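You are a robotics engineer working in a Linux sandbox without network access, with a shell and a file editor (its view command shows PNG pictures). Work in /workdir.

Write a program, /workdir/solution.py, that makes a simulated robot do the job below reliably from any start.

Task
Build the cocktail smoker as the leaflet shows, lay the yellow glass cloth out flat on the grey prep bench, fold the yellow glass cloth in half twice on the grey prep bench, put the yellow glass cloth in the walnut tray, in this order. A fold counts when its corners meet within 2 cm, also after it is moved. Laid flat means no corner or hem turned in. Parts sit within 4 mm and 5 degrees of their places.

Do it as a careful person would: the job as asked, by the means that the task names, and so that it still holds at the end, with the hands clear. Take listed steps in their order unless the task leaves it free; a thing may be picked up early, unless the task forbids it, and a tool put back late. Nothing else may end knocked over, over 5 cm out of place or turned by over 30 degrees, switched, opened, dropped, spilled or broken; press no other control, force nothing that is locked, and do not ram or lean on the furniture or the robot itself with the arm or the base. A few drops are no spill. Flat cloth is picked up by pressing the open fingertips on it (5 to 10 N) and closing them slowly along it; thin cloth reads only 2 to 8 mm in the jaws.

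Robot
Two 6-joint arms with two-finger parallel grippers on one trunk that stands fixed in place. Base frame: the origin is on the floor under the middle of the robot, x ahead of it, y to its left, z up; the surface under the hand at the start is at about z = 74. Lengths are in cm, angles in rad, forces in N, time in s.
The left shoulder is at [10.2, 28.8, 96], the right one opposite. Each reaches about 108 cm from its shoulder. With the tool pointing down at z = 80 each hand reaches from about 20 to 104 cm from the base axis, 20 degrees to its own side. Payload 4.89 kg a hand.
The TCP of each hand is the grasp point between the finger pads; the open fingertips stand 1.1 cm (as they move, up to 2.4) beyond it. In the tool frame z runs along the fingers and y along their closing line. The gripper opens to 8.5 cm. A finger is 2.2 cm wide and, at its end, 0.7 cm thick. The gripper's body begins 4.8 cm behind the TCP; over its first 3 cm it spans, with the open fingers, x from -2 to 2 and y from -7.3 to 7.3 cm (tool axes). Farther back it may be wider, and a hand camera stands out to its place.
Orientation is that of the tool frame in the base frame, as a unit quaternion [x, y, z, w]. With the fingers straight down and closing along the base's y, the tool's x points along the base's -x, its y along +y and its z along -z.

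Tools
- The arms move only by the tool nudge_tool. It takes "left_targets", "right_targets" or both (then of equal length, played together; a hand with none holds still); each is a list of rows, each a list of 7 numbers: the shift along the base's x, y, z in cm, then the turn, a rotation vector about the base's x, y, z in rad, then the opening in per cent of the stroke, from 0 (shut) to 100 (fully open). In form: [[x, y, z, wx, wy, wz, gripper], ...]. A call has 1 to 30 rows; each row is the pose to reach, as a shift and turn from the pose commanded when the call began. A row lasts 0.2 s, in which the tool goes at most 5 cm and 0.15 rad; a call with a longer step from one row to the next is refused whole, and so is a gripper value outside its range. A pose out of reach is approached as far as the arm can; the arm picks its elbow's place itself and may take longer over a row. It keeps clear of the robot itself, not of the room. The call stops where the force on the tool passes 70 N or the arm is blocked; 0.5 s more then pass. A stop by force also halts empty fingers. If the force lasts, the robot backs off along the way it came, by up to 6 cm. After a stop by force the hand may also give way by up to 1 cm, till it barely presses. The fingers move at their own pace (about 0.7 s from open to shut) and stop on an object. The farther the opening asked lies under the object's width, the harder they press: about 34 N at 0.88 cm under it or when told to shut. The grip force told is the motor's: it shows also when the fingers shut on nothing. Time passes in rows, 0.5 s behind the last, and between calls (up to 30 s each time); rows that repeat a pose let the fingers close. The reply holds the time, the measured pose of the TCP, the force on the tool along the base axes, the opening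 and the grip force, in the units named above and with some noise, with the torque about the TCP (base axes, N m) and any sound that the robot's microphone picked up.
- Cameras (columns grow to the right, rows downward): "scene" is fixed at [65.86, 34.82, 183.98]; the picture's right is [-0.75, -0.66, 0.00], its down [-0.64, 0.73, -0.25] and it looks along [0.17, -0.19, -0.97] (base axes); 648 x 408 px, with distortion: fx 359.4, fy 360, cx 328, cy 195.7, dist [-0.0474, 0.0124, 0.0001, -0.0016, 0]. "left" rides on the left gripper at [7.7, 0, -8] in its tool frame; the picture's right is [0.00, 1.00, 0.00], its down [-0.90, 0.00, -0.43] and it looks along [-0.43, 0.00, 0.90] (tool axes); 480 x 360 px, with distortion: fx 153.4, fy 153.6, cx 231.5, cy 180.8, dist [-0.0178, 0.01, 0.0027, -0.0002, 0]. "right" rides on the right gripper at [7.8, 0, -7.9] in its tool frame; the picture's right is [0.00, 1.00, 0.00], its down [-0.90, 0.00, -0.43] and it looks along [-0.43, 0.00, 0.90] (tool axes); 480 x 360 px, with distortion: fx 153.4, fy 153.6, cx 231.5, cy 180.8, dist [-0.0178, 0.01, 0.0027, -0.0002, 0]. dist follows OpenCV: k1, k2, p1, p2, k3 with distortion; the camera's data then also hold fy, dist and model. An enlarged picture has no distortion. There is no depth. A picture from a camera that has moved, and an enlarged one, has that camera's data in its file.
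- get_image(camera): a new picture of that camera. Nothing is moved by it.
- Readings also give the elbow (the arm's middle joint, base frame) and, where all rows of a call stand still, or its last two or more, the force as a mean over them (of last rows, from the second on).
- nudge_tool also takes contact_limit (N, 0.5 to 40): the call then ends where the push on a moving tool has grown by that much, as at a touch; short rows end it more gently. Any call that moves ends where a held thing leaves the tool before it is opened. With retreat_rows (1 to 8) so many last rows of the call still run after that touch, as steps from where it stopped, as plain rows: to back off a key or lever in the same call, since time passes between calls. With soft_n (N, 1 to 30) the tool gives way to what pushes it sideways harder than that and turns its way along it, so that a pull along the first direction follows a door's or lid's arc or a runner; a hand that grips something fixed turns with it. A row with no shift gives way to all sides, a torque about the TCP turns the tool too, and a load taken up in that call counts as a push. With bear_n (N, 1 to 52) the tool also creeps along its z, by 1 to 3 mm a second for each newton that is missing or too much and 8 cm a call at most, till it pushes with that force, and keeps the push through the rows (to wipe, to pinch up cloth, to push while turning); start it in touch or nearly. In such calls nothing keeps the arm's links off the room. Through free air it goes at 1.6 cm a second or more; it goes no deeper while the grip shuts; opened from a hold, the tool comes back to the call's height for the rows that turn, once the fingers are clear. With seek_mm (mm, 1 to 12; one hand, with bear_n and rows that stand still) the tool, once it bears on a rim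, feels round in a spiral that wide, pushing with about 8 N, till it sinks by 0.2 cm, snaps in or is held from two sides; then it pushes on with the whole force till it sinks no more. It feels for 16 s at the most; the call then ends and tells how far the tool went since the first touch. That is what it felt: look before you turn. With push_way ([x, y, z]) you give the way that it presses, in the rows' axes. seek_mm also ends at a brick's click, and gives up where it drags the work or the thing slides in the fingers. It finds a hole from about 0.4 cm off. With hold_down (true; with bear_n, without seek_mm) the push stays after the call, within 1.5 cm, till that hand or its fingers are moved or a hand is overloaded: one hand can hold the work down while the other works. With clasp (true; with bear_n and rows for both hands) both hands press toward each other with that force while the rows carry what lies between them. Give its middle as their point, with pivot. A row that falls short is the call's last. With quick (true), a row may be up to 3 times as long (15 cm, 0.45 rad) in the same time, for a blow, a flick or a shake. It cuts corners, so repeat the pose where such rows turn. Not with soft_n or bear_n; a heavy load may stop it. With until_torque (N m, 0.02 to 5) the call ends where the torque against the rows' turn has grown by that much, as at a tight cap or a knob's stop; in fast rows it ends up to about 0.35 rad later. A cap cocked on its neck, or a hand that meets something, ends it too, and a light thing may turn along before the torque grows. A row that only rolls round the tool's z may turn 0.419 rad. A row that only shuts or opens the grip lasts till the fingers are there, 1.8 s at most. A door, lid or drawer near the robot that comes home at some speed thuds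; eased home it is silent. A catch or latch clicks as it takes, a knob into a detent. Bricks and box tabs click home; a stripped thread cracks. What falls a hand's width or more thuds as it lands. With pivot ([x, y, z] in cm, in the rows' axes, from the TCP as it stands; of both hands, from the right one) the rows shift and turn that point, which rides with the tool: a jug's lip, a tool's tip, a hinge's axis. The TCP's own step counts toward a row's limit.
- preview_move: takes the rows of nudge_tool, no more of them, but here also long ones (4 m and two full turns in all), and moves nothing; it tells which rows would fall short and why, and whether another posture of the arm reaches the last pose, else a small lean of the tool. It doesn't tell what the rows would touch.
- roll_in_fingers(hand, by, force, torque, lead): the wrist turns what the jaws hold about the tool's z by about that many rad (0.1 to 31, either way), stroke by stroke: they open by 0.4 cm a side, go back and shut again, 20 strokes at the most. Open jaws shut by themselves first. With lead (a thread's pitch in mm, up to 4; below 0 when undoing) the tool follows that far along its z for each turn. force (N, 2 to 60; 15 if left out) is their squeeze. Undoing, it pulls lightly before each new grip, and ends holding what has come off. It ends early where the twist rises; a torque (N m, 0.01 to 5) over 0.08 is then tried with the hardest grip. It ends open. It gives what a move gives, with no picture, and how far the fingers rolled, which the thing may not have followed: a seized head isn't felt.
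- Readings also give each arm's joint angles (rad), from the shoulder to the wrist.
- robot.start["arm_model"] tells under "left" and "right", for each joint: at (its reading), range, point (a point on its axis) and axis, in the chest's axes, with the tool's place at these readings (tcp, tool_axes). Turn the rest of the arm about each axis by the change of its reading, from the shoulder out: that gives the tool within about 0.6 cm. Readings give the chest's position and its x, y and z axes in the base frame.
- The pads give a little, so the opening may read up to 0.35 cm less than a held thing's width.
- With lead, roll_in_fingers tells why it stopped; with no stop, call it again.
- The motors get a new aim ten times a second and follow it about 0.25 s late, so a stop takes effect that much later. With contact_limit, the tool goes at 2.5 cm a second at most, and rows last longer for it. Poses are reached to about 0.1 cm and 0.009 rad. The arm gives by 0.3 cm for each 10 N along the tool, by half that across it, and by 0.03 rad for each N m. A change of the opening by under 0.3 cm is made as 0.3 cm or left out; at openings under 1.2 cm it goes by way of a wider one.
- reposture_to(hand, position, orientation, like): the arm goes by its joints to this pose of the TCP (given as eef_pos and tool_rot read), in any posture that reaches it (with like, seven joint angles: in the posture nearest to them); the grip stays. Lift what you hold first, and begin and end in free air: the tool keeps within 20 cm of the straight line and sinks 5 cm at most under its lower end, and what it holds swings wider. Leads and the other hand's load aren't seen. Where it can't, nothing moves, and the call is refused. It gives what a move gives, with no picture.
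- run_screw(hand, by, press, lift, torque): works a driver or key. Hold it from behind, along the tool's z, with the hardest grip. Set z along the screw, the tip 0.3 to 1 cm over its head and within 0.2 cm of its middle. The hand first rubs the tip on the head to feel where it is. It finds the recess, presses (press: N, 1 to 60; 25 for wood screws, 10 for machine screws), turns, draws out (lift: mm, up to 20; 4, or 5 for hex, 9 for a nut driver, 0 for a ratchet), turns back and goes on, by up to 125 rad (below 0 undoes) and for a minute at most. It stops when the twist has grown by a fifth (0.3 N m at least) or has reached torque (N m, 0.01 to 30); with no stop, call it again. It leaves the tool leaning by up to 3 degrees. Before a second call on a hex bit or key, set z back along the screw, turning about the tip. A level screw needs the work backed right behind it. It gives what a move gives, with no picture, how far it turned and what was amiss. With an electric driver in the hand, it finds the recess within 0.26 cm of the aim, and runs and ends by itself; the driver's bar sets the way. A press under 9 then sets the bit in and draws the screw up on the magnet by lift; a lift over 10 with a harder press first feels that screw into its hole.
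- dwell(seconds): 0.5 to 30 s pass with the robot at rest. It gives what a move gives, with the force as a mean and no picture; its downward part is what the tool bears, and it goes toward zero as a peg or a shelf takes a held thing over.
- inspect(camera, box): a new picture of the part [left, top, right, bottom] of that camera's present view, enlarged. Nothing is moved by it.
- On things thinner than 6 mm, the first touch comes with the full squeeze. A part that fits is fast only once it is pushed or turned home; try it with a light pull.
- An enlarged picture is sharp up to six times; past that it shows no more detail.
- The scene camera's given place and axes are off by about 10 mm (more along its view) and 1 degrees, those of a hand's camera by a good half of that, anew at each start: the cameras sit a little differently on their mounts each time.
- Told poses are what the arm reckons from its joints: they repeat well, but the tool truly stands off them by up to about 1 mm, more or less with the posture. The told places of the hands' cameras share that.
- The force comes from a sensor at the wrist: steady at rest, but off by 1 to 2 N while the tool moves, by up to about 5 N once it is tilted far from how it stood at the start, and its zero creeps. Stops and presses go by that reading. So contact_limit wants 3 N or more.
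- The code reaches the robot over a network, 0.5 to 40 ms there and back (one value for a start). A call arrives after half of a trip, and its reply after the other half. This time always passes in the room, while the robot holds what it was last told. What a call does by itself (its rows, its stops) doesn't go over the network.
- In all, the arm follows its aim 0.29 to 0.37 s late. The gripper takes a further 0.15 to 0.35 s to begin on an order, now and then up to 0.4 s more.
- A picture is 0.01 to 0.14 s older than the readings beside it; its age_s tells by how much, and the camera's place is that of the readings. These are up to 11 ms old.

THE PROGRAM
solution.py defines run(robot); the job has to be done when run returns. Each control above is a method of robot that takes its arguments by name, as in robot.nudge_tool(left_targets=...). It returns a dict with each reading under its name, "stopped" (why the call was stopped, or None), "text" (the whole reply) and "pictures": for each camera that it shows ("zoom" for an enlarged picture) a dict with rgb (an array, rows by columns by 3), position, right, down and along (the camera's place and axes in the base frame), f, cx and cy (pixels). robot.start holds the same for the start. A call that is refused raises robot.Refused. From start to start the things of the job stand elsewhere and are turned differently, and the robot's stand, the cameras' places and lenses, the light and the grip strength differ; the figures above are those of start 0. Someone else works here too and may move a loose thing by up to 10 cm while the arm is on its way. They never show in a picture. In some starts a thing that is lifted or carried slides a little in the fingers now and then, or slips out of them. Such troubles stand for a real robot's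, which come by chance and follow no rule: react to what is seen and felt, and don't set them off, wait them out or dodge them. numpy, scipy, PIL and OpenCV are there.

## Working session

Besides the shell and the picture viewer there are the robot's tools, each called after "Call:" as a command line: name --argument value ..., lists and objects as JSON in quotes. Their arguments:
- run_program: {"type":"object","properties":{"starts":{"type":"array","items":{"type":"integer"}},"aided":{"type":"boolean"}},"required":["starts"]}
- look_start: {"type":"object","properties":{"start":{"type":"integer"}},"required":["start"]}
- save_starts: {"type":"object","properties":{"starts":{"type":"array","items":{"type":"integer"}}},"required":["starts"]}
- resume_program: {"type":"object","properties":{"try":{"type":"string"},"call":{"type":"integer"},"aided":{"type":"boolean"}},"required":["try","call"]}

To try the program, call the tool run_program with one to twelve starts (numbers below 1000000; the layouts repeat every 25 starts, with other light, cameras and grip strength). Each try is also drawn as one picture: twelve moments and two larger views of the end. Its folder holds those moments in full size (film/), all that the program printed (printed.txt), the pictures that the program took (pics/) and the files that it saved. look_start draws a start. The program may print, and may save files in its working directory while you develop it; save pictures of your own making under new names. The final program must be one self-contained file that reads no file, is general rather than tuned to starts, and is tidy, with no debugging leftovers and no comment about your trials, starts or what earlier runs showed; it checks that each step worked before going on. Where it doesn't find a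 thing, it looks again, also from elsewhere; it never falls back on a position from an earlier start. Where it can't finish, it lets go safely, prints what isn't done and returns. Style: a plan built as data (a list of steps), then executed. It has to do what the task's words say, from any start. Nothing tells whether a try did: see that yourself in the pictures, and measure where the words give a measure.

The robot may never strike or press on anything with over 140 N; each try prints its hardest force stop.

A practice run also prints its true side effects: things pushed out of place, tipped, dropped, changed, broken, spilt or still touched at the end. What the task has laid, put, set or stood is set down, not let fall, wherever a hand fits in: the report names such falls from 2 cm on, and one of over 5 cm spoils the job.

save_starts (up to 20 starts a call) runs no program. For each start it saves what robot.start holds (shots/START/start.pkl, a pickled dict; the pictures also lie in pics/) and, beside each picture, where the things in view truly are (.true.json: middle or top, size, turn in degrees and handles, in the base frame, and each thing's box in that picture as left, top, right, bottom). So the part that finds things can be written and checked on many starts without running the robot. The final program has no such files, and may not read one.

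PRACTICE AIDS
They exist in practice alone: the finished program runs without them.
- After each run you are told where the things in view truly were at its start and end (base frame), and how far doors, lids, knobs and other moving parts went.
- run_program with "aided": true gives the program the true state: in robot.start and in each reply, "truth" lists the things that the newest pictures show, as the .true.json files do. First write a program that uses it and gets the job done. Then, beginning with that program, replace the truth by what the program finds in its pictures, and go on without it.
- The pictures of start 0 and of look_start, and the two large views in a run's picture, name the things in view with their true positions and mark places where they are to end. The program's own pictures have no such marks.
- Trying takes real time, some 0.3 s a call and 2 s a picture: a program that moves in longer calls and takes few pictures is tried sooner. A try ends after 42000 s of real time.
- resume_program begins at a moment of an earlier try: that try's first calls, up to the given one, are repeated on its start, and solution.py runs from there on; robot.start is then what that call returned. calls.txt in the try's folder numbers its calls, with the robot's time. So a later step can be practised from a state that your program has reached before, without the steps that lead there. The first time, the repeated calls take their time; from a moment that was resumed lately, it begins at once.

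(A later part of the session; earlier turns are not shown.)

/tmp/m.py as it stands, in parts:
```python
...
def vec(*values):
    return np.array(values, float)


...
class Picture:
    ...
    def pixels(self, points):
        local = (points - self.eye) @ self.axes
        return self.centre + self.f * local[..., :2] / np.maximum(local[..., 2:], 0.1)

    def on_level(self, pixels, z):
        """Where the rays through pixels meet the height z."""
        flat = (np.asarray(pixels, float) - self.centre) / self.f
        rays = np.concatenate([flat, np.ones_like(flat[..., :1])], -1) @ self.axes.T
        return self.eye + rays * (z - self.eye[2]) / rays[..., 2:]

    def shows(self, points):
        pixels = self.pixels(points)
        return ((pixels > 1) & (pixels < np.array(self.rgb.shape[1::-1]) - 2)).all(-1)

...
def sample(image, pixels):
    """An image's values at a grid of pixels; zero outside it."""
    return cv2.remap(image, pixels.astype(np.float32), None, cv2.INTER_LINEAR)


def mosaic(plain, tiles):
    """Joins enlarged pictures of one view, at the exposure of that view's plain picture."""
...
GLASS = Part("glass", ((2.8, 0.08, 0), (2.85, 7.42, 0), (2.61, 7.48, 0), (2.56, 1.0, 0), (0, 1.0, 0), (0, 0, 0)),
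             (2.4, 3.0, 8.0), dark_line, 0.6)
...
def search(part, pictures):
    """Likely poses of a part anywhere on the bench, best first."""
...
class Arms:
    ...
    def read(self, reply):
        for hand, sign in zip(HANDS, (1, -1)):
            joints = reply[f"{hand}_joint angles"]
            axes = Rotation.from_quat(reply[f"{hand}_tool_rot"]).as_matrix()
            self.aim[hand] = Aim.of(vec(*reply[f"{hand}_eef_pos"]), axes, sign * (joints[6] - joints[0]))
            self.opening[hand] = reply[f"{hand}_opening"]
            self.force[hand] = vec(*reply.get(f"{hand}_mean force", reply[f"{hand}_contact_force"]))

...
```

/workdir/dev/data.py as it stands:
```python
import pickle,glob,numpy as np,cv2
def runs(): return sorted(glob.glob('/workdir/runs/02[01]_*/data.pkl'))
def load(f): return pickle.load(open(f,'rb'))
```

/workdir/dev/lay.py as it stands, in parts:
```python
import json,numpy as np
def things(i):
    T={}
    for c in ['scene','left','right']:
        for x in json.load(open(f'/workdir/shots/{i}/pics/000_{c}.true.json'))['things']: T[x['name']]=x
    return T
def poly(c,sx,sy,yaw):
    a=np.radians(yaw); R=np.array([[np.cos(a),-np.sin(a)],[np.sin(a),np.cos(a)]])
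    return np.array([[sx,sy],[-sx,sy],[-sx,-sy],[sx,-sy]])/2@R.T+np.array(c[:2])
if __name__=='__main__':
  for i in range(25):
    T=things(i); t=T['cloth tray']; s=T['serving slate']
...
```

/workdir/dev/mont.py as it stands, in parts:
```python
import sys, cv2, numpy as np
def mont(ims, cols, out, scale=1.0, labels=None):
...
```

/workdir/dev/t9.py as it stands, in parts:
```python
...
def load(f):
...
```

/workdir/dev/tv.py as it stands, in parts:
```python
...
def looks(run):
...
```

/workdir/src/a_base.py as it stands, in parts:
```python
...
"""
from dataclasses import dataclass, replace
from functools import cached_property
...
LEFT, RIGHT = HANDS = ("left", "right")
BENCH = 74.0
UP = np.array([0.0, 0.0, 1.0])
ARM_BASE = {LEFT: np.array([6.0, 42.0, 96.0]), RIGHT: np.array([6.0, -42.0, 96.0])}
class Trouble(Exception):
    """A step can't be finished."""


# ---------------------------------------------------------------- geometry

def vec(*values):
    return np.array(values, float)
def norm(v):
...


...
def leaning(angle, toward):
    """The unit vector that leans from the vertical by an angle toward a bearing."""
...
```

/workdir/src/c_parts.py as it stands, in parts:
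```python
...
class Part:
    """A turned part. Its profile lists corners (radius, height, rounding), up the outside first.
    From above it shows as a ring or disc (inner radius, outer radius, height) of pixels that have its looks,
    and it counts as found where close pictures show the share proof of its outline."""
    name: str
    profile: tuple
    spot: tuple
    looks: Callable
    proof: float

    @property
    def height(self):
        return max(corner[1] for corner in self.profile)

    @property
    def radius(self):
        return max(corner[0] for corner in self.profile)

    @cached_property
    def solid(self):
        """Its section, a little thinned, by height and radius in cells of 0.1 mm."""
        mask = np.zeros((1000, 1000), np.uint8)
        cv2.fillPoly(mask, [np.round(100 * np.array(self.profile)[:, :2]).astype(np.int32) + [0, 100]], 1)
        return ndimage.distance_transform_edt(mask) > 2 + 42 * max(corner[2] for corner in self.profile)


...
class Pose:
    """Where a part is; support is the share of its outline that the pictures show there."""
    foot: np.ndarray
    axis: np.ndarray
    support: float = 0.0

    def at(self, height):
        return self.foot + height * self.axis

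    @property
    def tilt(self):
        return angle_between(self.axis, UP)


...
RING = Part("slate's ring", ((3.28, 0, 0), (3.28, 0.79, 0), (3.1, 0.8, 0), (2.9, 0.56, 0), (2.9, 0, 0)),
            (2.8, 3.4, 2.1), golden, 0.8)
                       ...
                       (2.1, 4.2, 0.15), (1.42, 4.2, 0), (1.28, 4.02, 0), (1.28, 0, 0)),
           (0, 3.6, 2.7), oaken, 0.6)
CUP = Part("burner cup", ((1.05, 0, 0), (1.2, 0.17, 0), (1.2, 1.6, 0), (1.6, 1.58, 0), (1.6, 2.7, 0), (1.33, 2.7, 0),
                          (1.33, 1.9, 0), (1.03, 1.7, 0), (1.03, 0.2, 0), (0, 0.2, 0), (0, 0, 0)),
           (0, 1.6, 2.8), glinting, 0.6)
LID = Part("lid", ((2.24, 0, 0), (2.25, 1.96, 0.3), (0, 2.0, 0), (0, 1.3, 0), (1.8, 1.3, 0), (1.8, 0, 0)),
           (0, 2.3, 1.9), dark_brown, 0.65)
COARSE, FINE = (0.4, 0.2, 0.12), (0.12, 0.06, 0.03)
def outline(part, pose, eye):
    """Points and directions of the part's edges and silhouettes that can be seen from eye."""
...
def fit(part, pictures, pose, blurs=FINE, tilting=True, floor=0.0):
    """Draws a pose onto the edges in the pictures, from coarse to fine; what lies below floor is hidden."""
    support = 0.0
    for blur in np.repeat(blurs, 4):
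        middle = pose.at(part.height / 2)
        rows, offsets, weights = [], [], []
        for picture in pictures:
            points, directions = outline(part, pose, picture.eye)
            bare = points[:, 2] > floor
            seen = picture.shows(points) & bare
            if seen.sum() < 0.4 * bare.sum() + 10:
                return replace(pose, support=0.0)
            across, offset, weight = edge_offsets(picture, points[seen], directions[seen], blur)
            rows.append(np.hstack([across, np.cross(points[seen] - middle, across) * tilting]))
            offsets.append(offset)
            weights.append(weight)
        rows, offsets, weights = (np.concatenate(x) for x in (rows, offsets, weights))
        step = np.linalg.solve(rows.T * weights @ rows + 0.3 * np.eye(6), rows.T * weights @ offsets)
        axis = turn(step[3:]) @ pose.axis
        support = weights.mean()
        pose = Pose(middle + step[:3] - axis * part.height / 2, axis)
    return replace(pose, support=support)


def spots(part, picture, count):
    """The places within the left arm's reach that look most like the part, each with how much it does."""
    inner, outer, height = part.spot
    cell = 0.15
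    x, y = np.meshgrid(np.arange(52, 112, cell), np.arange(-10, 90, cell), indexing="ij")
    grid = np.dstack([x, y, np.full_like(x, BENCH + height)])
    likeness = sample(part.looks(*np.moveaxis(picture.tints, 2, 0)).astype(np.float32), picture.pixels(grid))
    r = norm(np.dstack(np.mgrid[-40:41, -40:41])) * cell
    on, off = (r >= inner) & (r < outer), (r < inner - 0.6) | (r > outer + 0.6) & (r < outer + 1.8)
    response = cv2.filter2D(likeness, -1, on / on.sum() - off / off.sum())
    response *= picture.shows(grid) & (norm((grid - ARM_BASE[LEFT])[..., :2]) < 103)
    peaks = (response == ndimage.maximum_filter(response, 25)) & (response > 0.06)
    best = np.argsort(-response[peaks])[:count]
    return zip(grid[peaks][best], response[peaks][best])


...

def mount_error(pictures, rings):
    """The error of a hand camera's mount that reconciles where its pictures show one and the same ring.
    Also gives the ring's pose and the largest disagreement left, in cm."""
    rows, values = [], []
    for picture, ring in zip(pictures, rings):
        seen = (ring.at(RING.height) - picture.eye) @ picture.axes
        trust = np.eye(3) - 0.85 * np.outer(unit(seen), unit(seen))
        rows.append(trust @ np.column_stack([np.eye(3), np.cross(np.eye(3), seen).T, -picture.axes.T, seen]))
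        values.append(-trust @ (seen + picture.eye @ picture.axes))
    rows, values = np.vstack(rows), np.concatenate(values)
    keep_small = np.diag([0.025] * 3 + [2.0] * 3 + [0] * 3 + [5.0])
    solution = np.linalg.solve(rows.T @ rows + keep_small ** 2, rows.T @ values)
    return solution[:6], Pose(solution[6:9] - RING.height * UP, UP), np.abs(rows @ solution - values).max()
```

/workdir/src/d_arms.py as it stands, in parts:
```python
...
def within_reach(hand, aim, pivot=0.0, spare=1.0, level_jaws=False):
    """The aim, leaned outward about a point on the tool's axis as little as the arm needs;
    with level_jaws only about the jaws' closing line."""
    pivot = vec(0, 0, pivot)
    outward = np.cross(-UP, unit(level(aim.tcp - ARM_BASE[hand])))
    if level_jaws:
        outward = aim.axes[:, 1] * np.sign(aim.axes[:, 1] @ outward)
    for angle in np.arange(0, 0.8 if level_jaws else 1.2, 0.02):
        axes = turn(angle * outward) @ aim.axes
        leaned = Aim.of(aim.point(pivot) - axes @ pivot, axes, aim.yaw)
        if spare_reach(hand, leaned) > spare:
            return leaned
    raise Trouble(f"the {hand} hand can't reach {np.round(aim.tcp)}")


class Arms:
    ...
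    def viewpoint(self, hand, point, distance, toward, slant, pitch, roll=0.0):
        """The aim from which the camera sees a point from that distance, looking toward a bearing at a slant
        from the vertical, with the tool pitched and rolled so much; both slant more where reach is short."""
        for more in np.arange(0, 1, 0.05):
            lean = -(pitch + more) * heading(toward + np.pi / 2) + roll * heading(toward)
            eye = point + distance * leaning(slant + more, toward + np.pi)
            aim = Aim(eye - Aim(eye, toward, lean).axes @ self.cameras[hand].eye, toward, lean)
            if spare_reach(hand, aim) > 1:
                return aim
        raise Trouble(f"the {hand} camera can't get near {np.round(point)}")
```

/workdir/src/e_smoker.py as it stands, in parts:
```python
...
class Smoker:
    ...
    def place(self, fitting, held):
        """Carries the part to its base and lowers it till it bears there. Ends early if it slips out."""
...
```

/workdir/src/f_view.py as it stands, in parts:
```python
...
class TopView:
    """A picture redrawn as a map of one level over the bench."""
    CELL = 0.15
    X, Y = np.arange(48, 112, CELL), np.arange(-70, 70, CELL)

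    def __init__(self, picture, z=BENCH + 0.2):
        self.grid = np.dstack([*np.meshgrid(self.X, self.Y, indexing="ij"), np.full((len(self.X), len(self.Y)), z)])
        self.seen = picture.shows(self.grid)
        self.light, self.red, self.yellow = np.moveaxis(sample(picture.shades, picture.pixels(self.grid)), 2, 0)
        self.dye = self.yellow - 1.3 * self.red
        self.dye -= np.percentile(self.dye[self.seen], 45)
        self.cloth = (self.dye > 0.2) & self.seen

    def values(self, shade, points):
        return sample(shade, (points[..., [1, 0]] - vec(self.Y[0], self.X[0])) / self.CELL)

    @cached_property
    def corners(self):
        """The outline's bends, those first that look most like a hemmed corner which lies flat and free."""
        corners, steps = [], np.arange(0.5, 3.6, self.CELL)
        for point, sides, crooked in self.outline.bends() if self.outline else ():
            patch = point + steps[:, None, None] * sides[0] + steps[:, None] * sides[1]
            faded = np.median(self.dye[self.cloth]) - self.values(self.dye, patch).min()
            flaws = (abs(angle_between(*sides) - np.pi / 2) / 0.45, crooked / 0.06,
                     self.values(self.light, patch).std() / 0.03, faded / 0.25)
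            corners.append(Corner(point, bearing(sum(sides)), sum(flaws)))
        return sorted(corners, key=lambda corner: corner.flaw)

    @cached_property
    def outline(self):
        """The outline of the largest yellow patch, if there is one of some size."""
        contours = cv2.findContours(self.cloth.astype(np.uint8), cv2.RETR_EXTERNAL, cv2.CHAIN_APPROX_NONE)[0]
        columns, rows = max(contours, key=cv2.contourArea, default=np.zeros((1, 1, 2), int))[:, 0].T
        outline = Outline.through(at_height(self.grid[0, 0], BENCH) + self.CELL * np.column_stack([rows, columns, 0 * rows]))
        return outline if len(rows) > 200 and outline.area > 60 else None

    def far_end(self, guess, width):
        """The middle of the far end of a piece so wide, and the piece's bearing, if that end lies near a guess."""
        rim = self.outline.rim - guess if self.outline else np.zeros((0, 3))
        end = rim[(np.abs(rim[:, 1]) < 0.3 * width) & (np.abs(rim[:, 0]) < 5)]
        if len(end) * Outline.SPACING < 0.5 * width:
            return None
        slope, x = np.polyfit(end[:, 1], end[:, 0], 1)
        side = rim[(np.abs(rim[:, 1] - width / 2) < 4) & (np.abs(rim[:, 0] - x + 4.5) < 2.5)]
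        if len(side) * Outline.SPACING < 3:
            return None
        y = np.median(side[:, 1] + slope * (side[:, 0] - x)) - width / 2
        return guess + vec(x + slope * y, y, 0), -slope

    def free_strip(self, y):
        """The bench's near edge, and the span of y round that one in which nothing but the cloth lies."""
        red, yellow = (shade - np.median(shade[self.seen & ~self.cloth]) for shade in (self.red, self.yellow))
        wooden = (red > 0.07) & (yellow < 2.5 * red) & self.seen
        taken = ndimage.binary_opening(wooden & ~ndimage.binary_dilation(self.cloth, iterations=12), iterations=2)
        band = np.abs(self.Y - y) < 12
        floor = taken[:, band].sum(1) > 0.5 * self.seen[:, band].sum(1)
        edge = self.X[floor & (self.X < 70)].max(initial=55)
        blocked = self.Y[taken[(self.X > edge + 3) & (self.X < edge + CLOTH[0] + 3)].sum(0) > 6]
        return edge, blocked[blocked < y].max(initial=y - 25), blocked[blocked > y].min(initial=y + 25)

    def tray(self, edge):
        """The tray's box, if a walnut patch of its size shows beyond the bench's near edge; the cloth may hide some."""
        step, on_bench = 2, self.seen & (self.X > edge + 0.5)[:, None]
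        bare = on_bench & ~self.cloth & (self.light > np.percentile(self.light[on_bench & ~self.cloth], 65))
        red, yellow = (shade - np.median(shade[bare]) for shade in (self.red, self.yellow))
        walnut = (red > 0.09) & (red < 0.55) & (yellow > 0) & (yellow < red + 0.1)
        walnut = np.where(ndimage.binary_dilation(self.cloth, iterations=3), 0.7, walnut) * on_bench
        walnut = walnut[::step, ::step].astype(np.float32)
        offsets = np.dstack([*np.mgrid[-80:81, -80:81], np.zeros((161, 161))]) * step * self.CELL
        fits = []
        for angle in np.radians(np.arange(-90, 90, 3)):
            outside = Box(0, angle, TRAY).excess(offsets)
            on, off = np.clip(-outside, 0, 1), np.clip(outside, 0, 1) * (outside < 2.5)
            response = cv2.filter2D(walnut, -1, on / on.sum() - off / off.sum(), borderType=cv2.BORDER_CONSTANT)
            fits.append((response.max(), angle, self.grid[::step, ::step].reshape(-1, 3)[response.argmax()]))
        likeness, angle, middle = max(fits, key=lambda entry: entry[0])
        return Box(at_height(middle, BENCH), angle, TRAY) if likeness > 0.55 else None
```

View /workdir/runs/074_start1020/film.png

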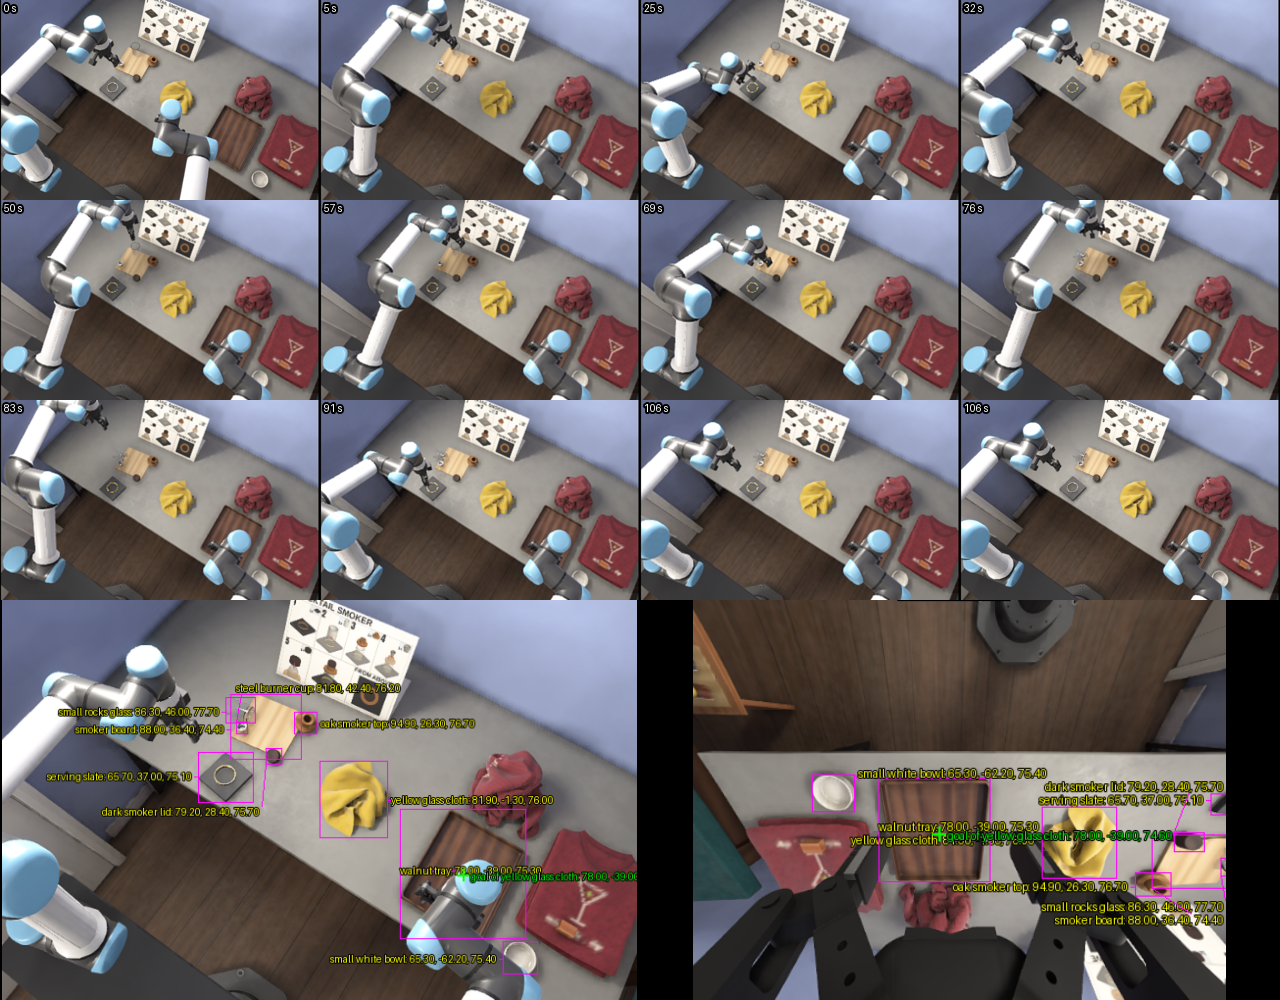

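```bash
cd /workdir; P=runs/074_start1020/pics; python3 dev/mont.py view/a.png 5 0.55 $P/036_zoom.png $P/038_zoom.png $P/042_zoom.png $P/044_zoom.png $P/052_zoom.png $P/055_zoom.png $P/063_left.png $P/072_left.png $P/075_zoom.png $P/077_zoom.png $P/080_zoom.png; cat dev/v.py; ls dev
```

```text
import sys,glob; sys.path.insert(0,'/workdir/dev')
for _f in sorted(glob.glob('/workdir/src/*.py')): exec(compile(open(_f).read(),_f,'exec'))
from data import *; from mont import mont
import time
np.set_printoptions(precision=2,suppress=True,linewidth=170)
NAMES={'small rocks glass':GLASS,'oak smoker top':TOP,'steel burner cup':CUP,'dark smoker lid':LID}
def draw(part,pose,pic,edges=False):
    im=pic.rgb[:,:,::-1].copy()
    if edges: im[norm(pic.edges)>0.3]=(255,255,0)
    P,Dr=outline(part,pose,pic.eye)
    for u in pic.pixels(P): cv2.circle(im,(int(round(u[0]*8)),int(round(u[1]*8))),10,(0,0,255),-1,cv2.LINE_AA,3)
    return im
b.sh
caps.py
cl.py
data.py
dbg.py
dbg2.py
e1.py
e10.py
e11.py
e12.py
e13.py
e2.py
e3.py
e4.py
e5.py
e6.py
e7.py
e8.py
e9.py
errs.pkl
f_view_slide.txt
g_cloth_052.txt
g_cloth_midline.txt
g_cloth_old.txt
g_cloth_slide.txt
ik.py
lay.py
lib.py
mk.sh
mont.py
mount_11.pkl
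mount_12.pkl
mount_13.pkl
mount_14.pkl
mount_15.pkl
mount_16.pkl
mount_17.pkl
mount_18.pkl
mount_19.pkl
mount_3.pkl
mount_7.pkl
mount_9.pkl
over.pkl
par.json
parA.json
pv.sh
r1.py
r10.py
r11.py
r12.py
r13.py
r14.py
r15.py
r16.py
r17.py
r18.py
r19.py
r2.py
r20.py
r21.py
r22.py
r23.py
r3.py
r4.py
r5.py
r6.py
r7.py
r8.py
r9.py
s1.py
s2.py
state_0.pkl
state_1.pkl
state_10.pkl
state_109.pkl
state_11.pkl
state_12.pkl
state_13.pkl
state_14.pkl
state_15.pkl
state_16.pkl
state_17.pkl
state_18.pkl
state_19.pkl
state_2.pkl
state_20.pkl
state_21.pkl
state_22.pkl
state_23.pkl
state_24.pkl
state_3.pkl
state_4.pkl
state_5.pkl
state_6.pkl
state_7.pkl
state_8.pkl
state_9.pkl
sum.sh
t1.py
t10.py
t11.py
t12.py
t13.py
t14.py
t15.py
t16.py
t17.py
t18.py
t2.py
t3.py
t30.py
t31.py
t32.py
t33.py
t34.py
t35.py
t4.py
t5.py
t6.py
t7.py
t8.py
t9.py
tk.py
tv.py
tz.py
v.py
```

View /workdir/view/a.png

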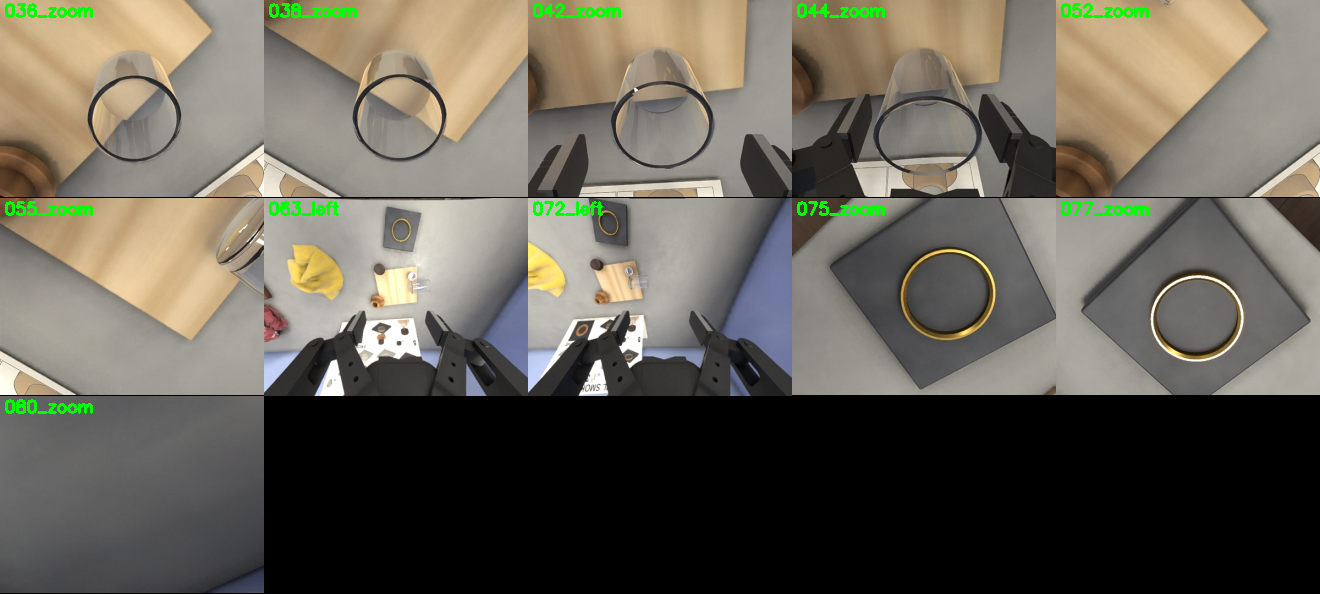

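```bash
cd /workdir; ls runs/074_start1020; sed -n 22,48p runs/074_start1020/calls.txt | cut -c1-200; grep -l "left the tool" runs/*/log.txt | wc -l; grep -H -B1 -A3 "left the tool" runs/0[4-7]*/log.txt | cut -c1-190 | head -120
```

```text
calls.txt
film
film.png
pics
printed.txt
solution.py
22 17.5 s nudge_tool
23 17.6 s inspect
24 24.6 s nudge_tool
25 24.6 s inspect
26 29.0 s nudge_tool
27 29.0 s inspect
28 31.8 s nudge_tool
29 31.8 s inspect
30 49.9 s nudge_tool
31 49.9 s inspect
32 53.8 s nudge_tool
33 53.8 s inspect
34 57.5 s nudge_tool
35 58.8 s nudge_tool
36 58.8 s inspect
37 61.8 s nudge_tool
38 61.8 s inspect
39 64.0 s nudge_tool
40 65.1 s nudge_tool
41 67.3 s nudge_tool
42 69.4 s nudge_tool
43 72.1 s nudge_tool
44 72.1 s inspect
45 76.0 s nudge_tool
46 76.0 s inspect
47 79.5 s nudge_tool
48 79.5 s inspect
16
runs/052_start9/log.txt-[ 680 #216] look area 493 box [ 86.87 -15.29] -1.30 [34.81 11.9 ] m6.28 [([72.7, -6.0], 2.0), ([98.1, -36.9], 3.7), ([87.8, 5.6], 5.1), ([81.5, 6.8], 5.3)] TRUE ([[80
runs/052_start9/log.txt:[ 696 #220]    STOP stopped in row 3 (left hand): the held thing left the tool; the commanded pose is now the measured one
runs/052_start9/log.txt-[ 696 #220] PINCH left 2.92 [75.37 -6.72 79.15]
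runs/052_start9/log.txt-[ 722 #226]    STACKGAP (2.5, 'left', 'fore')
runs/052_start9/log.txt-[ 725 #227]    STACKGAP (2.2, 'left', 'fore')
--
runs/054_start9/log.txt-[ 718 #204] look area 571 box [83.82 -8.59] -1.25 [25.41 10.18] m17.00 [([68.3, -6.5], 2.2), ([96.3, -35.8], 3.9), ([79.3, -22.9], 5.9), ([87.7, -31.7], 8.4)] TRUE ([
runs/054_start9/log.txt:[ 747 #208]    STOP stopped in row 3 (left hand): the held thing left the tool; the commanded pose is now the measured one
runs/054_start9/log.txt-[ 747 #208] RAISE take_corner Rumpled()
runs/054_start9/log.txt-[ 747 #208] RAISE spread Rumpled()
runs/054_start9/log.txt-[ 747 #208] PUTDOWN {'left': 3.13, 'right': 0.23}
--
runs/057_start1/log.txt-[ 108 #30] PINCH left 0.14 c2@2.8 [79.32 -0.89 79.01]
runs/057_start1/log.txt:[ 110 #31]    STOP stopped in row 11 (left hand): the held thing left the tool; the commanded pose is now the measured one
runs/057_start1/log.txt-[ 110 #31] RAISE spread Rumpled('the cloth slipped or lost its shape')
runs/057_start1/log.txt-[ 110 #31] PUTDOWN {'left': 0.03, 'right': 0.17}
runs/057_start1/log.txt-[ 142 #42] look area 279 box [80.06 12.12] 0.49 [22.85 12.72] m4.86 [([70.1, 5.2], 2.7), ([67.7, 11.6], 3.9), ([95.4, 10.6], 4.2), ([83.4, 23.3], 5.9)] TRUE ([[86.0, 
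--
runs/057_start5/log.txt-[ 187 #54] look area 458 box [ 78.78 -11.37] -1.49 [38.83 12.81] m5.37 [([72.1, 10.5], 0.7), ([85.2, -32.2], 2.2), ([77.3, -28.9], 4.9)] TRUE ([[72.2, 10.6, 74.2], [7
runs/057_start5/log.txt:[ 201 #58]    STOP stopped in row 3 (left hand): the held thing left the tool; the commanded pose is now the measured one
runs/057_start5/log.txt-[ 201 #58] RAISE take_corner Rumpled('the cloth slipped or lost its shape')
runs/057_start5/log.txt-[ 201 #58] RAISE spread Rumpled('the cloth slipped or lost its shape')
runs/057_start5/log.txt-[ 201 #58] PUTDOWN {'left': 0.04, 'right': 0.21}
--
runs/059_start11/log.txt-[ 109 #31] PICK oak top True
runs/059_start11/log.txt:[ 112 #33]    STOP stopped in row 5 (left hand): the held thing left the tool; the commanded pose is now the measured one
runs/059_start11/log.txt-[ 130 #40] PICK oak top True
runs/059_start11/log.txt-[ 153 #51] ADDED oak top
runs/059_start11/log.txt-[ 170 #57] PICK burner cup True
--
runs/059_start19/log.txt-[1268 #406] PINCH right 0.85 c1@2.5 [85.41 -5.51 78.98]
runs/059_start19/log.txt:[1271 #408]    STOP stopped in row 5 (right hand): the held thing left the tool; the commanded pose is now the measured one
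runs/059_start19/log.txt-[1271 #408] RAISE spread Rumpled('the cloth slipped or lost its shape')
runs/059_start19/log.txt-[1271 #408] PUTDOWN {'left': 8.51, 'right': 0.0}
runs/059_start19/log.txt-[1283 #413] RAISE lay_flat Trouble("the cloth doesn't lie flat")
--
runs/067_start19/log.txt-[ 146 #48] PICK burner cup True
runs/067_start19/log.txt:[ 149 #50]    STOP stopped in row 6 (left hand): the held thing left the tool; the commanded pose is now the measured one
runs/067_start19/log.txt-[ 187 #61] PICK burner cup True
runs/067_start19/log.txt-[ 215 #72] ADDED burner cup
runs/067_start19/log.txt-[ 234 #78] PICK lid True
--
runs/067_start3/log.txt-[ 370 #128] FACES True [0.14, 0.22] 
runs/067_start3/log.txt:[ 376 #130]    STOP stopped in row 20 (left hand): the held thing left the tool; the commanded pose is now the measured one
runs/067_start3/log.txt-[ 376 #130] RAISE turn_over Rumpled('the cloth slipped or lost its shape')
runs/067_start3/log.txt-[ 376 #130] PUTDOWN {'left': 0.0, 'right': 0.22}
runs/067_start3/log.txt-[ 409 #142] look area 321 box [80.64  3.83] 0.79 [18.17 18.16] m4.28 [([82.1, -7.1], 2.0), ([81.0, 14.2], 3.0), ([63.4, 2.1], 4.0), ([91.6, 0.4], 6.1)] TRUE ([[87.8, 
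--
runs/067_start6/log.txt-[  66 #14] PICK glass True
runs/067_start6/log.txt:[  69 #16]    STOP stopped in row 7 (left hand): the held thing left the tool; the commanded pose is now the measured one
runs/067_start6/log.txt-[ 106 #27] PICK glass True
runs/067_start6/log.txt-[ 128 #38] ADDED glass
runs/067_start6/log.txt-[ 146 #44] PICK oak top True
```

```bash
cd /workdir; cat > dev/u1.py <<'E'
exec(open('/workdir/dev/t9.py').read().split("if __name__")[0])
def ov(run,idx):
    P=f'/workdir/runs/{run}/pics/'
    tiles=[load(P+f'{i:03d}_zoom.png') for i in range(idx,idx+6)]
    return mosaic(load(P+f'{idx+6:03d}_left.png'),tiles)
if __name__=='__main__':
    ps=[ov('074_start1020',i) for i in (6,14,57,66)]
    ims=[]
    for p in ps:
        u=p.pixels(vec(86,40,76)).astype(int); ims.append(np.ascontiguousarray(p.rgb[max(0,u[1]-220):u[1]+200,u[0]-260:u[0]+260,::-1]))
    mont(ims,2,'/workdir/view/a.png')
    for pose in search(GLASS,ps[2:]): print(pose)
E
python3 dev/u1.py
```

```text
Pose(foot=array([111.54,  72.06,  76.98]), axis=array([-0.61,  0.79, -0.01]), support=np.float64(0.428521250564392))
Pose(foot=array([99.44, 63.81, 77.21]), axis=array([ 0.63, -0.78, -0.01]), support=np.float64(0.3392246724069021))
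```

View /workdir/view/a.png

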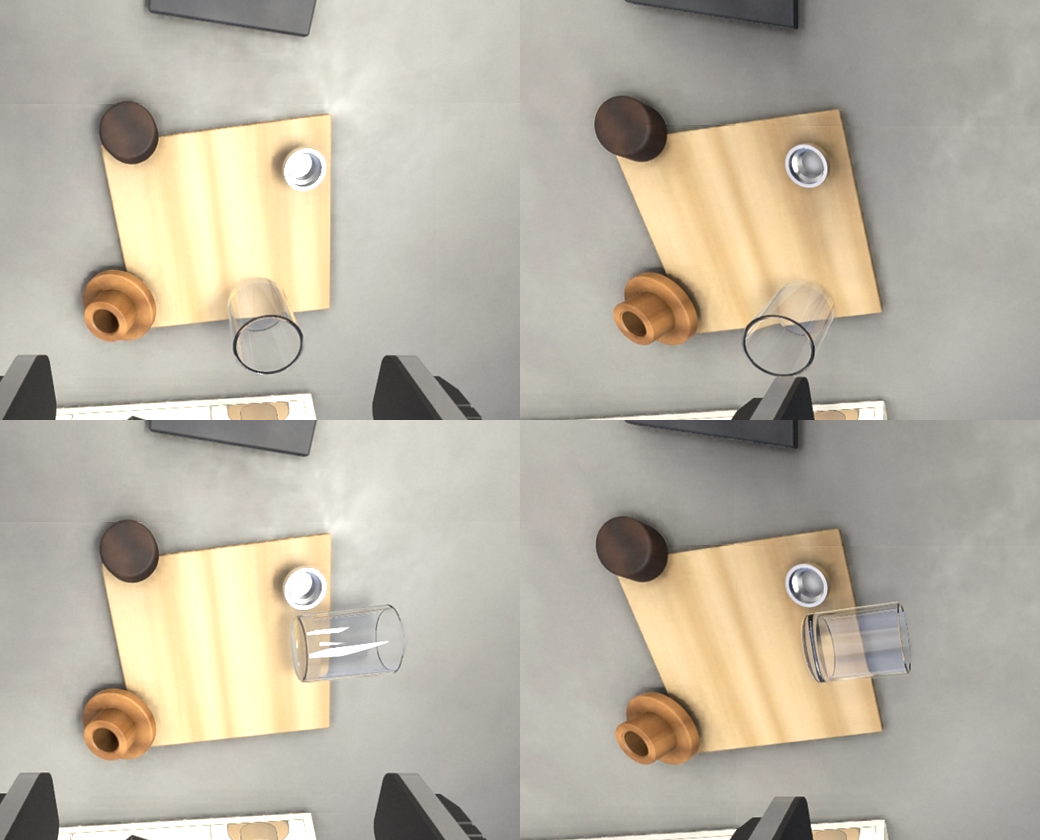

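```bash
cd /workdir; ls runs/074_start1008/pics | grep png | tr '\n' ' ' | tail -c 1300; echo; cat dev/data.py; P=runs/074_start1008/pics; python3 dev/mont.py view/a.png 4 0.7 $P/156_zoom.png $P/192_zoom.png $P/194_zoom.png $P/198_zoom.png $P/234_zoom.png $P/236_zoom.png 2>&1 | tail -1
```

```text
110_zoom.png 112_zoom.png 113_zoom.png 114_zoom.png 115_zoom.png 116_zoom.png 117_zoom.png 118_left.png 120_zoom.png 121_zoom.png 122_zoom.png 123_zoom.png 124_zoom.png 125_zoom.png 126_left.png 129_zoom.png 131_zoom.png 135_zoom.png 137_zoom.png 141_zoom.png 152_zoom.png 154_zoom.png 156_zoom.png 159_zoom.png 162_zoom.png 164_zoom.png 171_zoom.png 173_zoom.png 175_zoom.png 176_zoom.png 177_zoom.png 178_zoom.png 179_zoom.png 180_zoom.png 181_left.png 184_zoom.png 185_zoom.png 186_zoom.png 187_zoom.png 188_zoom.png 189_zoom.png 190_left.png 192_zoom.png 194_zoom.png 198_zoom.png 200_zoom.png 204_zoom.png 211_zoom.png 217_zoom.png 224_zoom.png 234_zoom.png 236_zoom.png 238_zoom.png 239_zoom.png 240_zoom.png 241_zoom.png 242_zoom.png 243_zoom.png 244_left.png 246_zoom.png 247_zoom.png 248_zoom.png 249_zoom.png 250_zoom.png 251_zoom.png 252_left.png 255_zoom.png 257_zoom.png 259_zoom.png 260_zoom.png 261_zoom.png 262_zoom.png 263_zoom.png 264_zoom.png 265_left.png 267_zoom.png 268_zoom.png 269_zoom.png 270_zoom.png 271_zoom.png 272_zoom.png 273_left.png 276_zoom.png 278_zoom.png 280_zoom.png 281_zoom.png 282_zoom.png 283_zoom.png 284_zoom.png 285_zoom.png 286_left.png 288_zoom.png 289_zoom.png 290_zoom.png 291_zoom.png 292_zoom.png 293_zoom.png 294_left.png 296_zoom.png 299_zoom.png 
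import pickle,glob,numpy as np,cv2
def runs(): return sorted(glob.glob('/workdir/runs/02[01]_*/data.pkl'))
def load(f): return pickle.load(open(f,'rb'))
```

View /workdir/view/a.png

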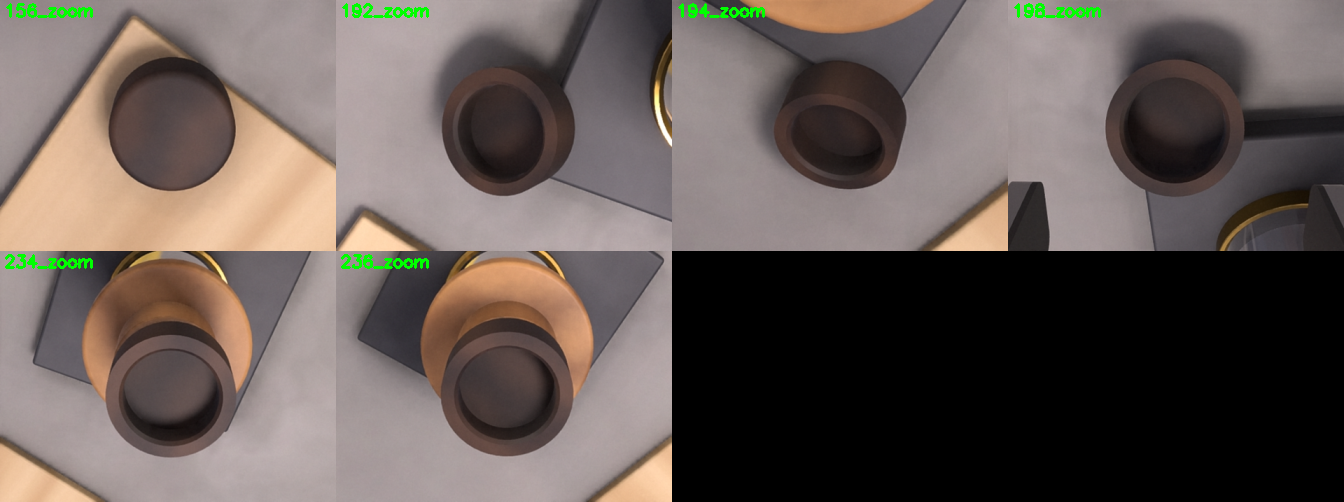

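```bash
cd /workdir; python3 - <<'E'
import pickle,json
s=pickle.load(open('shots/0/start.pkl','rb'))
print([ (j['at'],j['range']) for j in s['arm_model']['left']['joints']] if 'joints' in s['arm_model']['left'] else s['arm_model']['left'])
t=json.load(open('shots/0/pics/000_scene.true.json'))
for x in (t if isinstance(t,list) else t['things']): 
    if 'smoker' in x['name'] or 'cup' in x['name'] or 'glass' in x['name']: print(x)
E
python3 - <<'E'
import sys; sys.path.insert(0,'/workdir/dev')
from lay import things
for s in range(25):
    T=things(s); print(s,*[(k.split()[-1],[round(v) for v in (T[k].get('centre') or T[k]['top'])[:2]]) for k in T if any(w in k for w in('slate','board','yellow','leaflet'))])
E
```

```text
{'at': [-0.30456, 0.08203, 0.0, 1.72892, 1.80886, 1.57272, -0.30665], 'range': [[-2.96706, 2.96706], [-1.65806, 1.95477], [0.0, 0.0], [0.03491, 2.86234], [-1.15192, 4.76475], [-2.96706, 2.96706], [-3.05433, 3.05433]], 'point': [[6.0, 42.0, 0.0], [10.14, 28.84, 0.0], [10.14, 28.84, 0.0], [9.53, 42.38, 42.36], [45.86, 53.8, 33.03], [49.66, 41.68, 33.03], [59.18, 44.69, 23.01]], 'axis': [[0.0, 0.0, -1.0], [-0.2999, 0.954, 0.0], [0.0, 0.0, 0.0], [-0.2999, 0.954, 0.0], [0.2999, -0.954, 0.0], [0.954, 0.2999, -0.0021], [0.0026, -0.0012, 1.0]], 'slides': [False, False, False, False, False, False, False], 'tcp': [59.14, 44.71, 8.81], 'tool_axes': [[-1.0, 0.002, 0.0026], [0.002, 1.0, 0.0012], [-0.0026, 0.0012, -1.0]]}
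{'name': 'small rocks glass', 'centre': [90.2, 48.8, 77.8], 'size': [5.8, 5.7, 7.5], 'yaw': -44.0, 'tilt': 0, 'foot_top_z': [74.0, 81.5], 'box': [221, 262, 247, 282]}
{'name': 'oak smoker top', 'centre': [93.7, 28.8, 77.0], 'size': [7.2, 7.2, 4.2], 'yaw': -179.0, 'tilt': 0, 'foot_top_z': [74.9, 79.1], 'box': [262, 204, 285, 228]}
{'name': 'steel burner cup', 'centre': [84.3, 37.9, 76.2], 'size': [3.2, 3.2, 2.7], 'yaw': -179.0, 'tilt': 0, 'foot_top_z': [74.9, 77.6], 'box': [269, 253, 280, 264]}
{'name': 'dark smoker lid', 'centre': [83.4, 31.5, 75.9], 'size': [4.5, 4.5, 2.0], 'yaw': 87.0, 'tilt': 0, 'foot_top_z': [74.9, 76.9], 'box': [285, 237, 300, 252]}
{'name': 'yellow glass cloth', 'centre': [81.9, -1.3, 76.0], 'corners': [[84.1, -10.0, 74.1], [95.0, 2.1, 74.1], [82.0, 10.9, 74.1], [70.1, -5.6, 74.4]], 'top_z': 80.5, 'own_corners': [[84.1, -10.0, 74.1], [72.7, -2.2, 74.4], [70.1, -5.6, 74.4], [95.0, 2.1, 74.1]], 'lies_open': 0.34, 'box': [327, 145, 402, 208]}
{'name': 'smoker board', 'centre': [89.4, 33.5, 74.4], 'size': [19.0, 18.0, 0.9], 'yaw': -89.0, 'tilt': 0, 'foot_top_z': [74.0, 74.9], 'box': [233, 197, 316, 281]}
0 ('slate', [68, 32]) ('cloth', [82, -1]) ('board', [89, 34])
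1 ('slate', [66, 44]) ('cloth', [82, 9])
2 ('slate', [65, 37]) ('cloth', [82, 9]) ('board', [85, 44])
3 ('slate', [66, 27]) ('cloth', [82, -1]) ('board', [87, 33])
4 ('slate', [65, 30]) ('cloth', [82, -1]) ('board', [87, 36])
5 ('slate', [67, 46]) ('cloth', [82, 9])
6 ('slate', [65, 29]) ('cloth', [82, -1]) ('board', [85, 36])
7 ('slate', [66, 44]) ('cloth', [82, 14]) ('board', [88, 47])
8 ('slate', [67, 36]) ('cloth', [82, 4])
9 ('slate', [72, 43]) ('cloth', [87, 14])
10 ('slate', [67, 53]) ('cloth', [82, 14]) ('board', [87, 47])
11 ('slate', [67, 55]) ('cloth', [82, 19])
12 ('slate', [66, 30]) ('cloth', [82, -1]) ('board', [87, 35])
13 ('slate', [68, 44]) ('cloth', [82, 14])
14 ('slate', [68, 36]) ('cloth', [82, 9]) ('board', [87, 43])
15 ('slate', [67, 32]) ('cloth', [82, 4]) ('board', [88, 40])
16 ('slate', [68, 56]) ('cloth', [82, 19])
17 ('slate', [65, 37]) ('cloth', [82, -1]) ('board', [87, 36])
18 ('slate', [67, 41]) ('cloth', [82, 9])
19 ('slate', [66, 25]) ('cloth', [82, -1]) ('board', [86, 35])
20 ('slate', [66, 37]) ('cloth', [82, -1])
21 ('slate', [67, 31]) ('cloth', [82, -1])
22 ('slate', [66, 31]) ('cloth', [82, -1]) ('board', [86, 33])
23 ('slate', [66, 30]) ('cloth', [82, 4]) ('board', [87, 40])
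24 ('slate', [68, 42]) ('cloth', [82, 9])
```

```bash
cd /workdir; cp -r src dev/src_075; python3 - <<'E'
import re
def sub(f,a,b,n=1):
    s=open(f).read(); assert s.count(a)>=1,(f,a); open(f,'w').write(s.replace(a,b) if n==0 else s.replace(a,b,n))
A,C,D,E,H=('src/'+x for x in('a_base.py','c_parts.py','d_arms.py','e_smoker.py','h_plan.py'))
sub(A,'from dataclasses import','from contextlib import suppress\nfrom dataclasses import')
sub(A,'''    """A step can't be finished."""
''','''    """A step can't be finished."""


class OutOfReach(Trouble):
    """An arm can't get to a place."""
''')
sub(D,'''raise Trouble(f"the {hand} hand can't''','''raise OutOfReach(f"the {hand} hand can't''')
sub(D,'''raise Trouble(f"the {hand} camera can't''','''raise OutOfReach(f"the {hand} camera can't''')

sub(C,'''    and it counts as found where close pictures show the share proof of its outline."""
    name: str
    profile: tuple
    spot: tuple
    looks: Callable
    proof: float
''','''    and it counts as found where close pictures show the share proof of its outline.
    Fallen on its side, it rests with its axis at the angle lying from the vertical."""
    name: str
    profile: tuple
    spot: tuple
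    looks: Callable
    proof: float
    lying: float = np.pi / 2
''')
sub(C,'(0, 3.6, 2.7), oaken, 0.6)','(0, 3.6, 2.7), oaken, 0.6, 2.13)')
sub(C,'(0, 1.6, 2.8), glinting, 0.6)','(0, 1.6, 2.8), glinting, 0.6, 1.33)')
sub(C,'''    """Where a part is; support is the share of its outline that the pictures show there."""
    foot: np.ndarray
    axis: np.ndarray
    support: float = 0.0
''','''    """Where a part is. Support is the share of its outline that the pictures show there,
    evidence the count of the outline's points that they show, less those that they don't."""
    foot: np.ndarray
    axis: np.ndarray
    support: float = 0.0
    evidence: float = -np.inf
''')
sub(C,'''    support = 0.0
    for blur in''','''    for blur in''')
sub(C,'return replace(pose, support=0.0)','return Pose(pose.foot, pose.axis)')
sub(C,'''        support = weights.mean()
        pose = Pose(middle + step[:3] - axis * part.height / 2, axis)
    return replace(pose, support=support)''','''        pose = Pose(middle + step[:3] - axis * part.height / 2, axis, weights.mean(), (2 * weights - 1).sum())
    return pose''')
s=open(C).read()
i,j=s.index('def spots('),s.index('def mount_error')
s=s[:i]+'''CELL = 0.15


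def left_bench(height):
    """A grid of points at a height over the part of the bench where the left arm works."""
    x, y = np.meshgrid(np.arange(52, 112, CELL), np.arange(-10, 90, CELL), indexing="ij")
    return np.dstack([x, y, np.full_like(x, BENCH + height)])


def spots(grid, likeness, inner, outer):
    """The three places within reach where a likeness over a grid forms the best ring or disc, each with how good."""
    r = norm(np.dstack(np.mgrid[-45:46, -45:46])) * CELL
    on, off = (r >= inner) & (r < outer), (r < inner - 0.6) | (r > outer + 0.6) & (r < outer + 1.8)
    response = cv2.filter2D(likeness.astype(np.float32), -1, on / on.sum() - off / off.sum())
    response *= norm((grid - ARM_BASE[LEFT])[..., :2]) < 103
    peaks = (response == ndimage.maximum_filter(response, 25)) & (response > 0.06)
    best = np.argsort(-response[peaks])[:3]
    return zip(grid[peaks][best], response[peaks][best])


def like_places(part, picture):
    """Places that look like the part, each with how much, and the height along the part's axis that shows there."""
    inner, outer, height = part.spot
    grid = left_bench(height)
    likeness = sample(part.looks(*np.moveaxis(picture.tints, 2, 0)).astype(np.float32), picture.pixels(grid))
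    return [(*spot, min(height - 0.5, part.height)) for spot in spots(grid, likeness, inner, outer)]


def changed_places(part, picture, earlier):
    """The same for places where something of the part's size has come or gone since an earlier picture."""
    grid = left_bench(part.radius)
    change = norm(sample(picture.tints, picture.pixels(grid)) - sample(earlier.tints, earlier.pixels(grid)))
    changed = ndimage.binary_closing((change > 0.12) & picture.shows(grid) & earlier.shows(grid), iterations=3)
    return [(*spot, part.height / 2) for spot in spots(grid, changed, 0, max(part.radius, part.height / 2))]


def bare_place(picture):
    """A place with plain bench all round it, handy for the left arm."""
    grid = left_bench(0)
    light, red, yellow = np.moveaxis(sample(picture.tints, picture.pixels(grid)), 2, 0)
    room = CELL * ndimage.distance_transform_edt((np.hypot(red, yellow) < 0.1) & (light > -0.5) & picture.shows(grid))
    merit = np.minimum(room, 11) - 0.1 * norm((grid - vec(74, 50, BENCH)) * [2, 1, 0])
    return grid.reshape(-1, 3)[merit.argmax()]


def attitudes(part):
    """The axes from which a fit starts: standing on either end, leaning on an edge, and lying."""
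    if part is RING:
        return [UP]
    standing = [UP] + [leaning(0.3, toward) for toward in np.arange(4) * np.pi / 2]
    return standing + [-axis for axis in standing] + [leaning(part.lying, toward) for toward in np.arange(12) * np.pi / 6]


def lowest_point(part, pose):
    return min(pose.at(z)[2] - radius * np.sin(pose.tilt) for radius, z, _ in part.profile)


def resting(part, axis, picture, point, height):
    """The part on the bench with that axis, so that the picture shows its axis at that height on point."""
    z = BENCH + 0.45 - lowest_point(part, Pose(-height * axis, axis))
    return Pose(picture.on_level(picture.pixels(point), z) - height * axis, axis)


def best_fit(part, pictures, guesses, floor=0.0):
    """The best pose that the guesses lead to."""
    tilting, blurs = part is not RING, np.array(COARSE) * min(1, part.radius / 2.5)
    rough = sorted((fit(part, pictures, guess, blurs, tilting, floor) for guess in guesses), key=lambda p: -p.evidence)
    return max((fit(part, pictures, pose, FINE, tilting, floor) for pose in rough[:4] + guesses[:1]),
               key=lambda pose: pose.evidence)


def search(part, pictures, earlier=()):
    """Likely poses of a part anywhere on the bench, best first; earlier holds older pictures from the same places."""
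    places = [(picture, *place) for picture in pictures for place in like_places(part, picture)]
    places += [(picture, *place) for picture, old in zip(pictures, earlier) for place in changed_places(part, picture, old)]
    found = []
    for picture, point, likeness, height in places:
        if part is RING:
            pose = best_fit(part, [picture], [Pose(point - part.height * UP, UP)])
        else:
            guesses = [resting(part, axis, picture, point, height) for axis in attitudes(part)]
            pose = best_fit(part, [p for p in pictures if p is picture or p.shows(point)], guesses)
        if pose.support > 0.5 * part.proof:
            found.append((pose.support * likeness ** 0.5, pose))
    poses = [pose for _, pose in sorted(found, key=lambda entry: -entry[0])]
    return [pose for i, pose in enumerate(poses) if all(norm(pose.foot - other.foot) > 3 for other in poses[:i])]


'''+s[j:]
open(C,'w').write(s)
E
cat > dev/u2.py <<'E'
exec(open('/workdir/dev/u1.py').read().split("if __name__")[0])
for run,part,idx in (('074_start1020',GLASS,(6,14,57,66)),('074_start1008',LID,(6,14,175,184))):
    ps=[ov(run,i) for i in idx]
    t=time.time()
    for p,o in zip(ps[2:],ps[:2]): print(changed_places(part,p,o))
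    for pose in search(part,ps[2:],ps[:2]): print(pose.at(part.height/2),pose)
    print(time.time()-t)
    print('bare',bare_place(ps[0]),bare_place(ps[1]))
E
ls runs/074_start1008/pics | head -30 | tr '\n' ' '; python3 dev/u2.py
```

```text
000_left.json 000_left.png 000_right.json 000_right.png 000_scene.json 000_scene.png 001_left.json 001_left.png 002_right.json 002_right.png 006_zoom.json 006_zoom.png 007_zoom.json 007_zoom.png 008_zoom.json 008_zoom.png 009_zoom.json 009_zoom.png 010_zoom.json 010_zoom.png 011_zoom.json 011_zoom.png 012_left.json 012_left.png 014_zoom.json 014_zoom.png 015_zoom.json 015_zoom.png 016_zoom.json 016_zoom.png Traceback (most recent call last):
  File "/workdir/dev/u2.py", line 1, in <module>
    exec(open('/workdir/dev/u1.py').read().split("if __name__")[0])
    ~~~~^^^^^^^^^^^^^^^^^^^^^^^^^^^^^^^^^^^^^^^^^^^^^^^^^^^^^^^^^^^
  File "<string>", line 1
    exec(open('/workdir/dev/t9.py').read().split("
                                                 ^
SyntaxError: unterminated string literal (detected at line 1)
```

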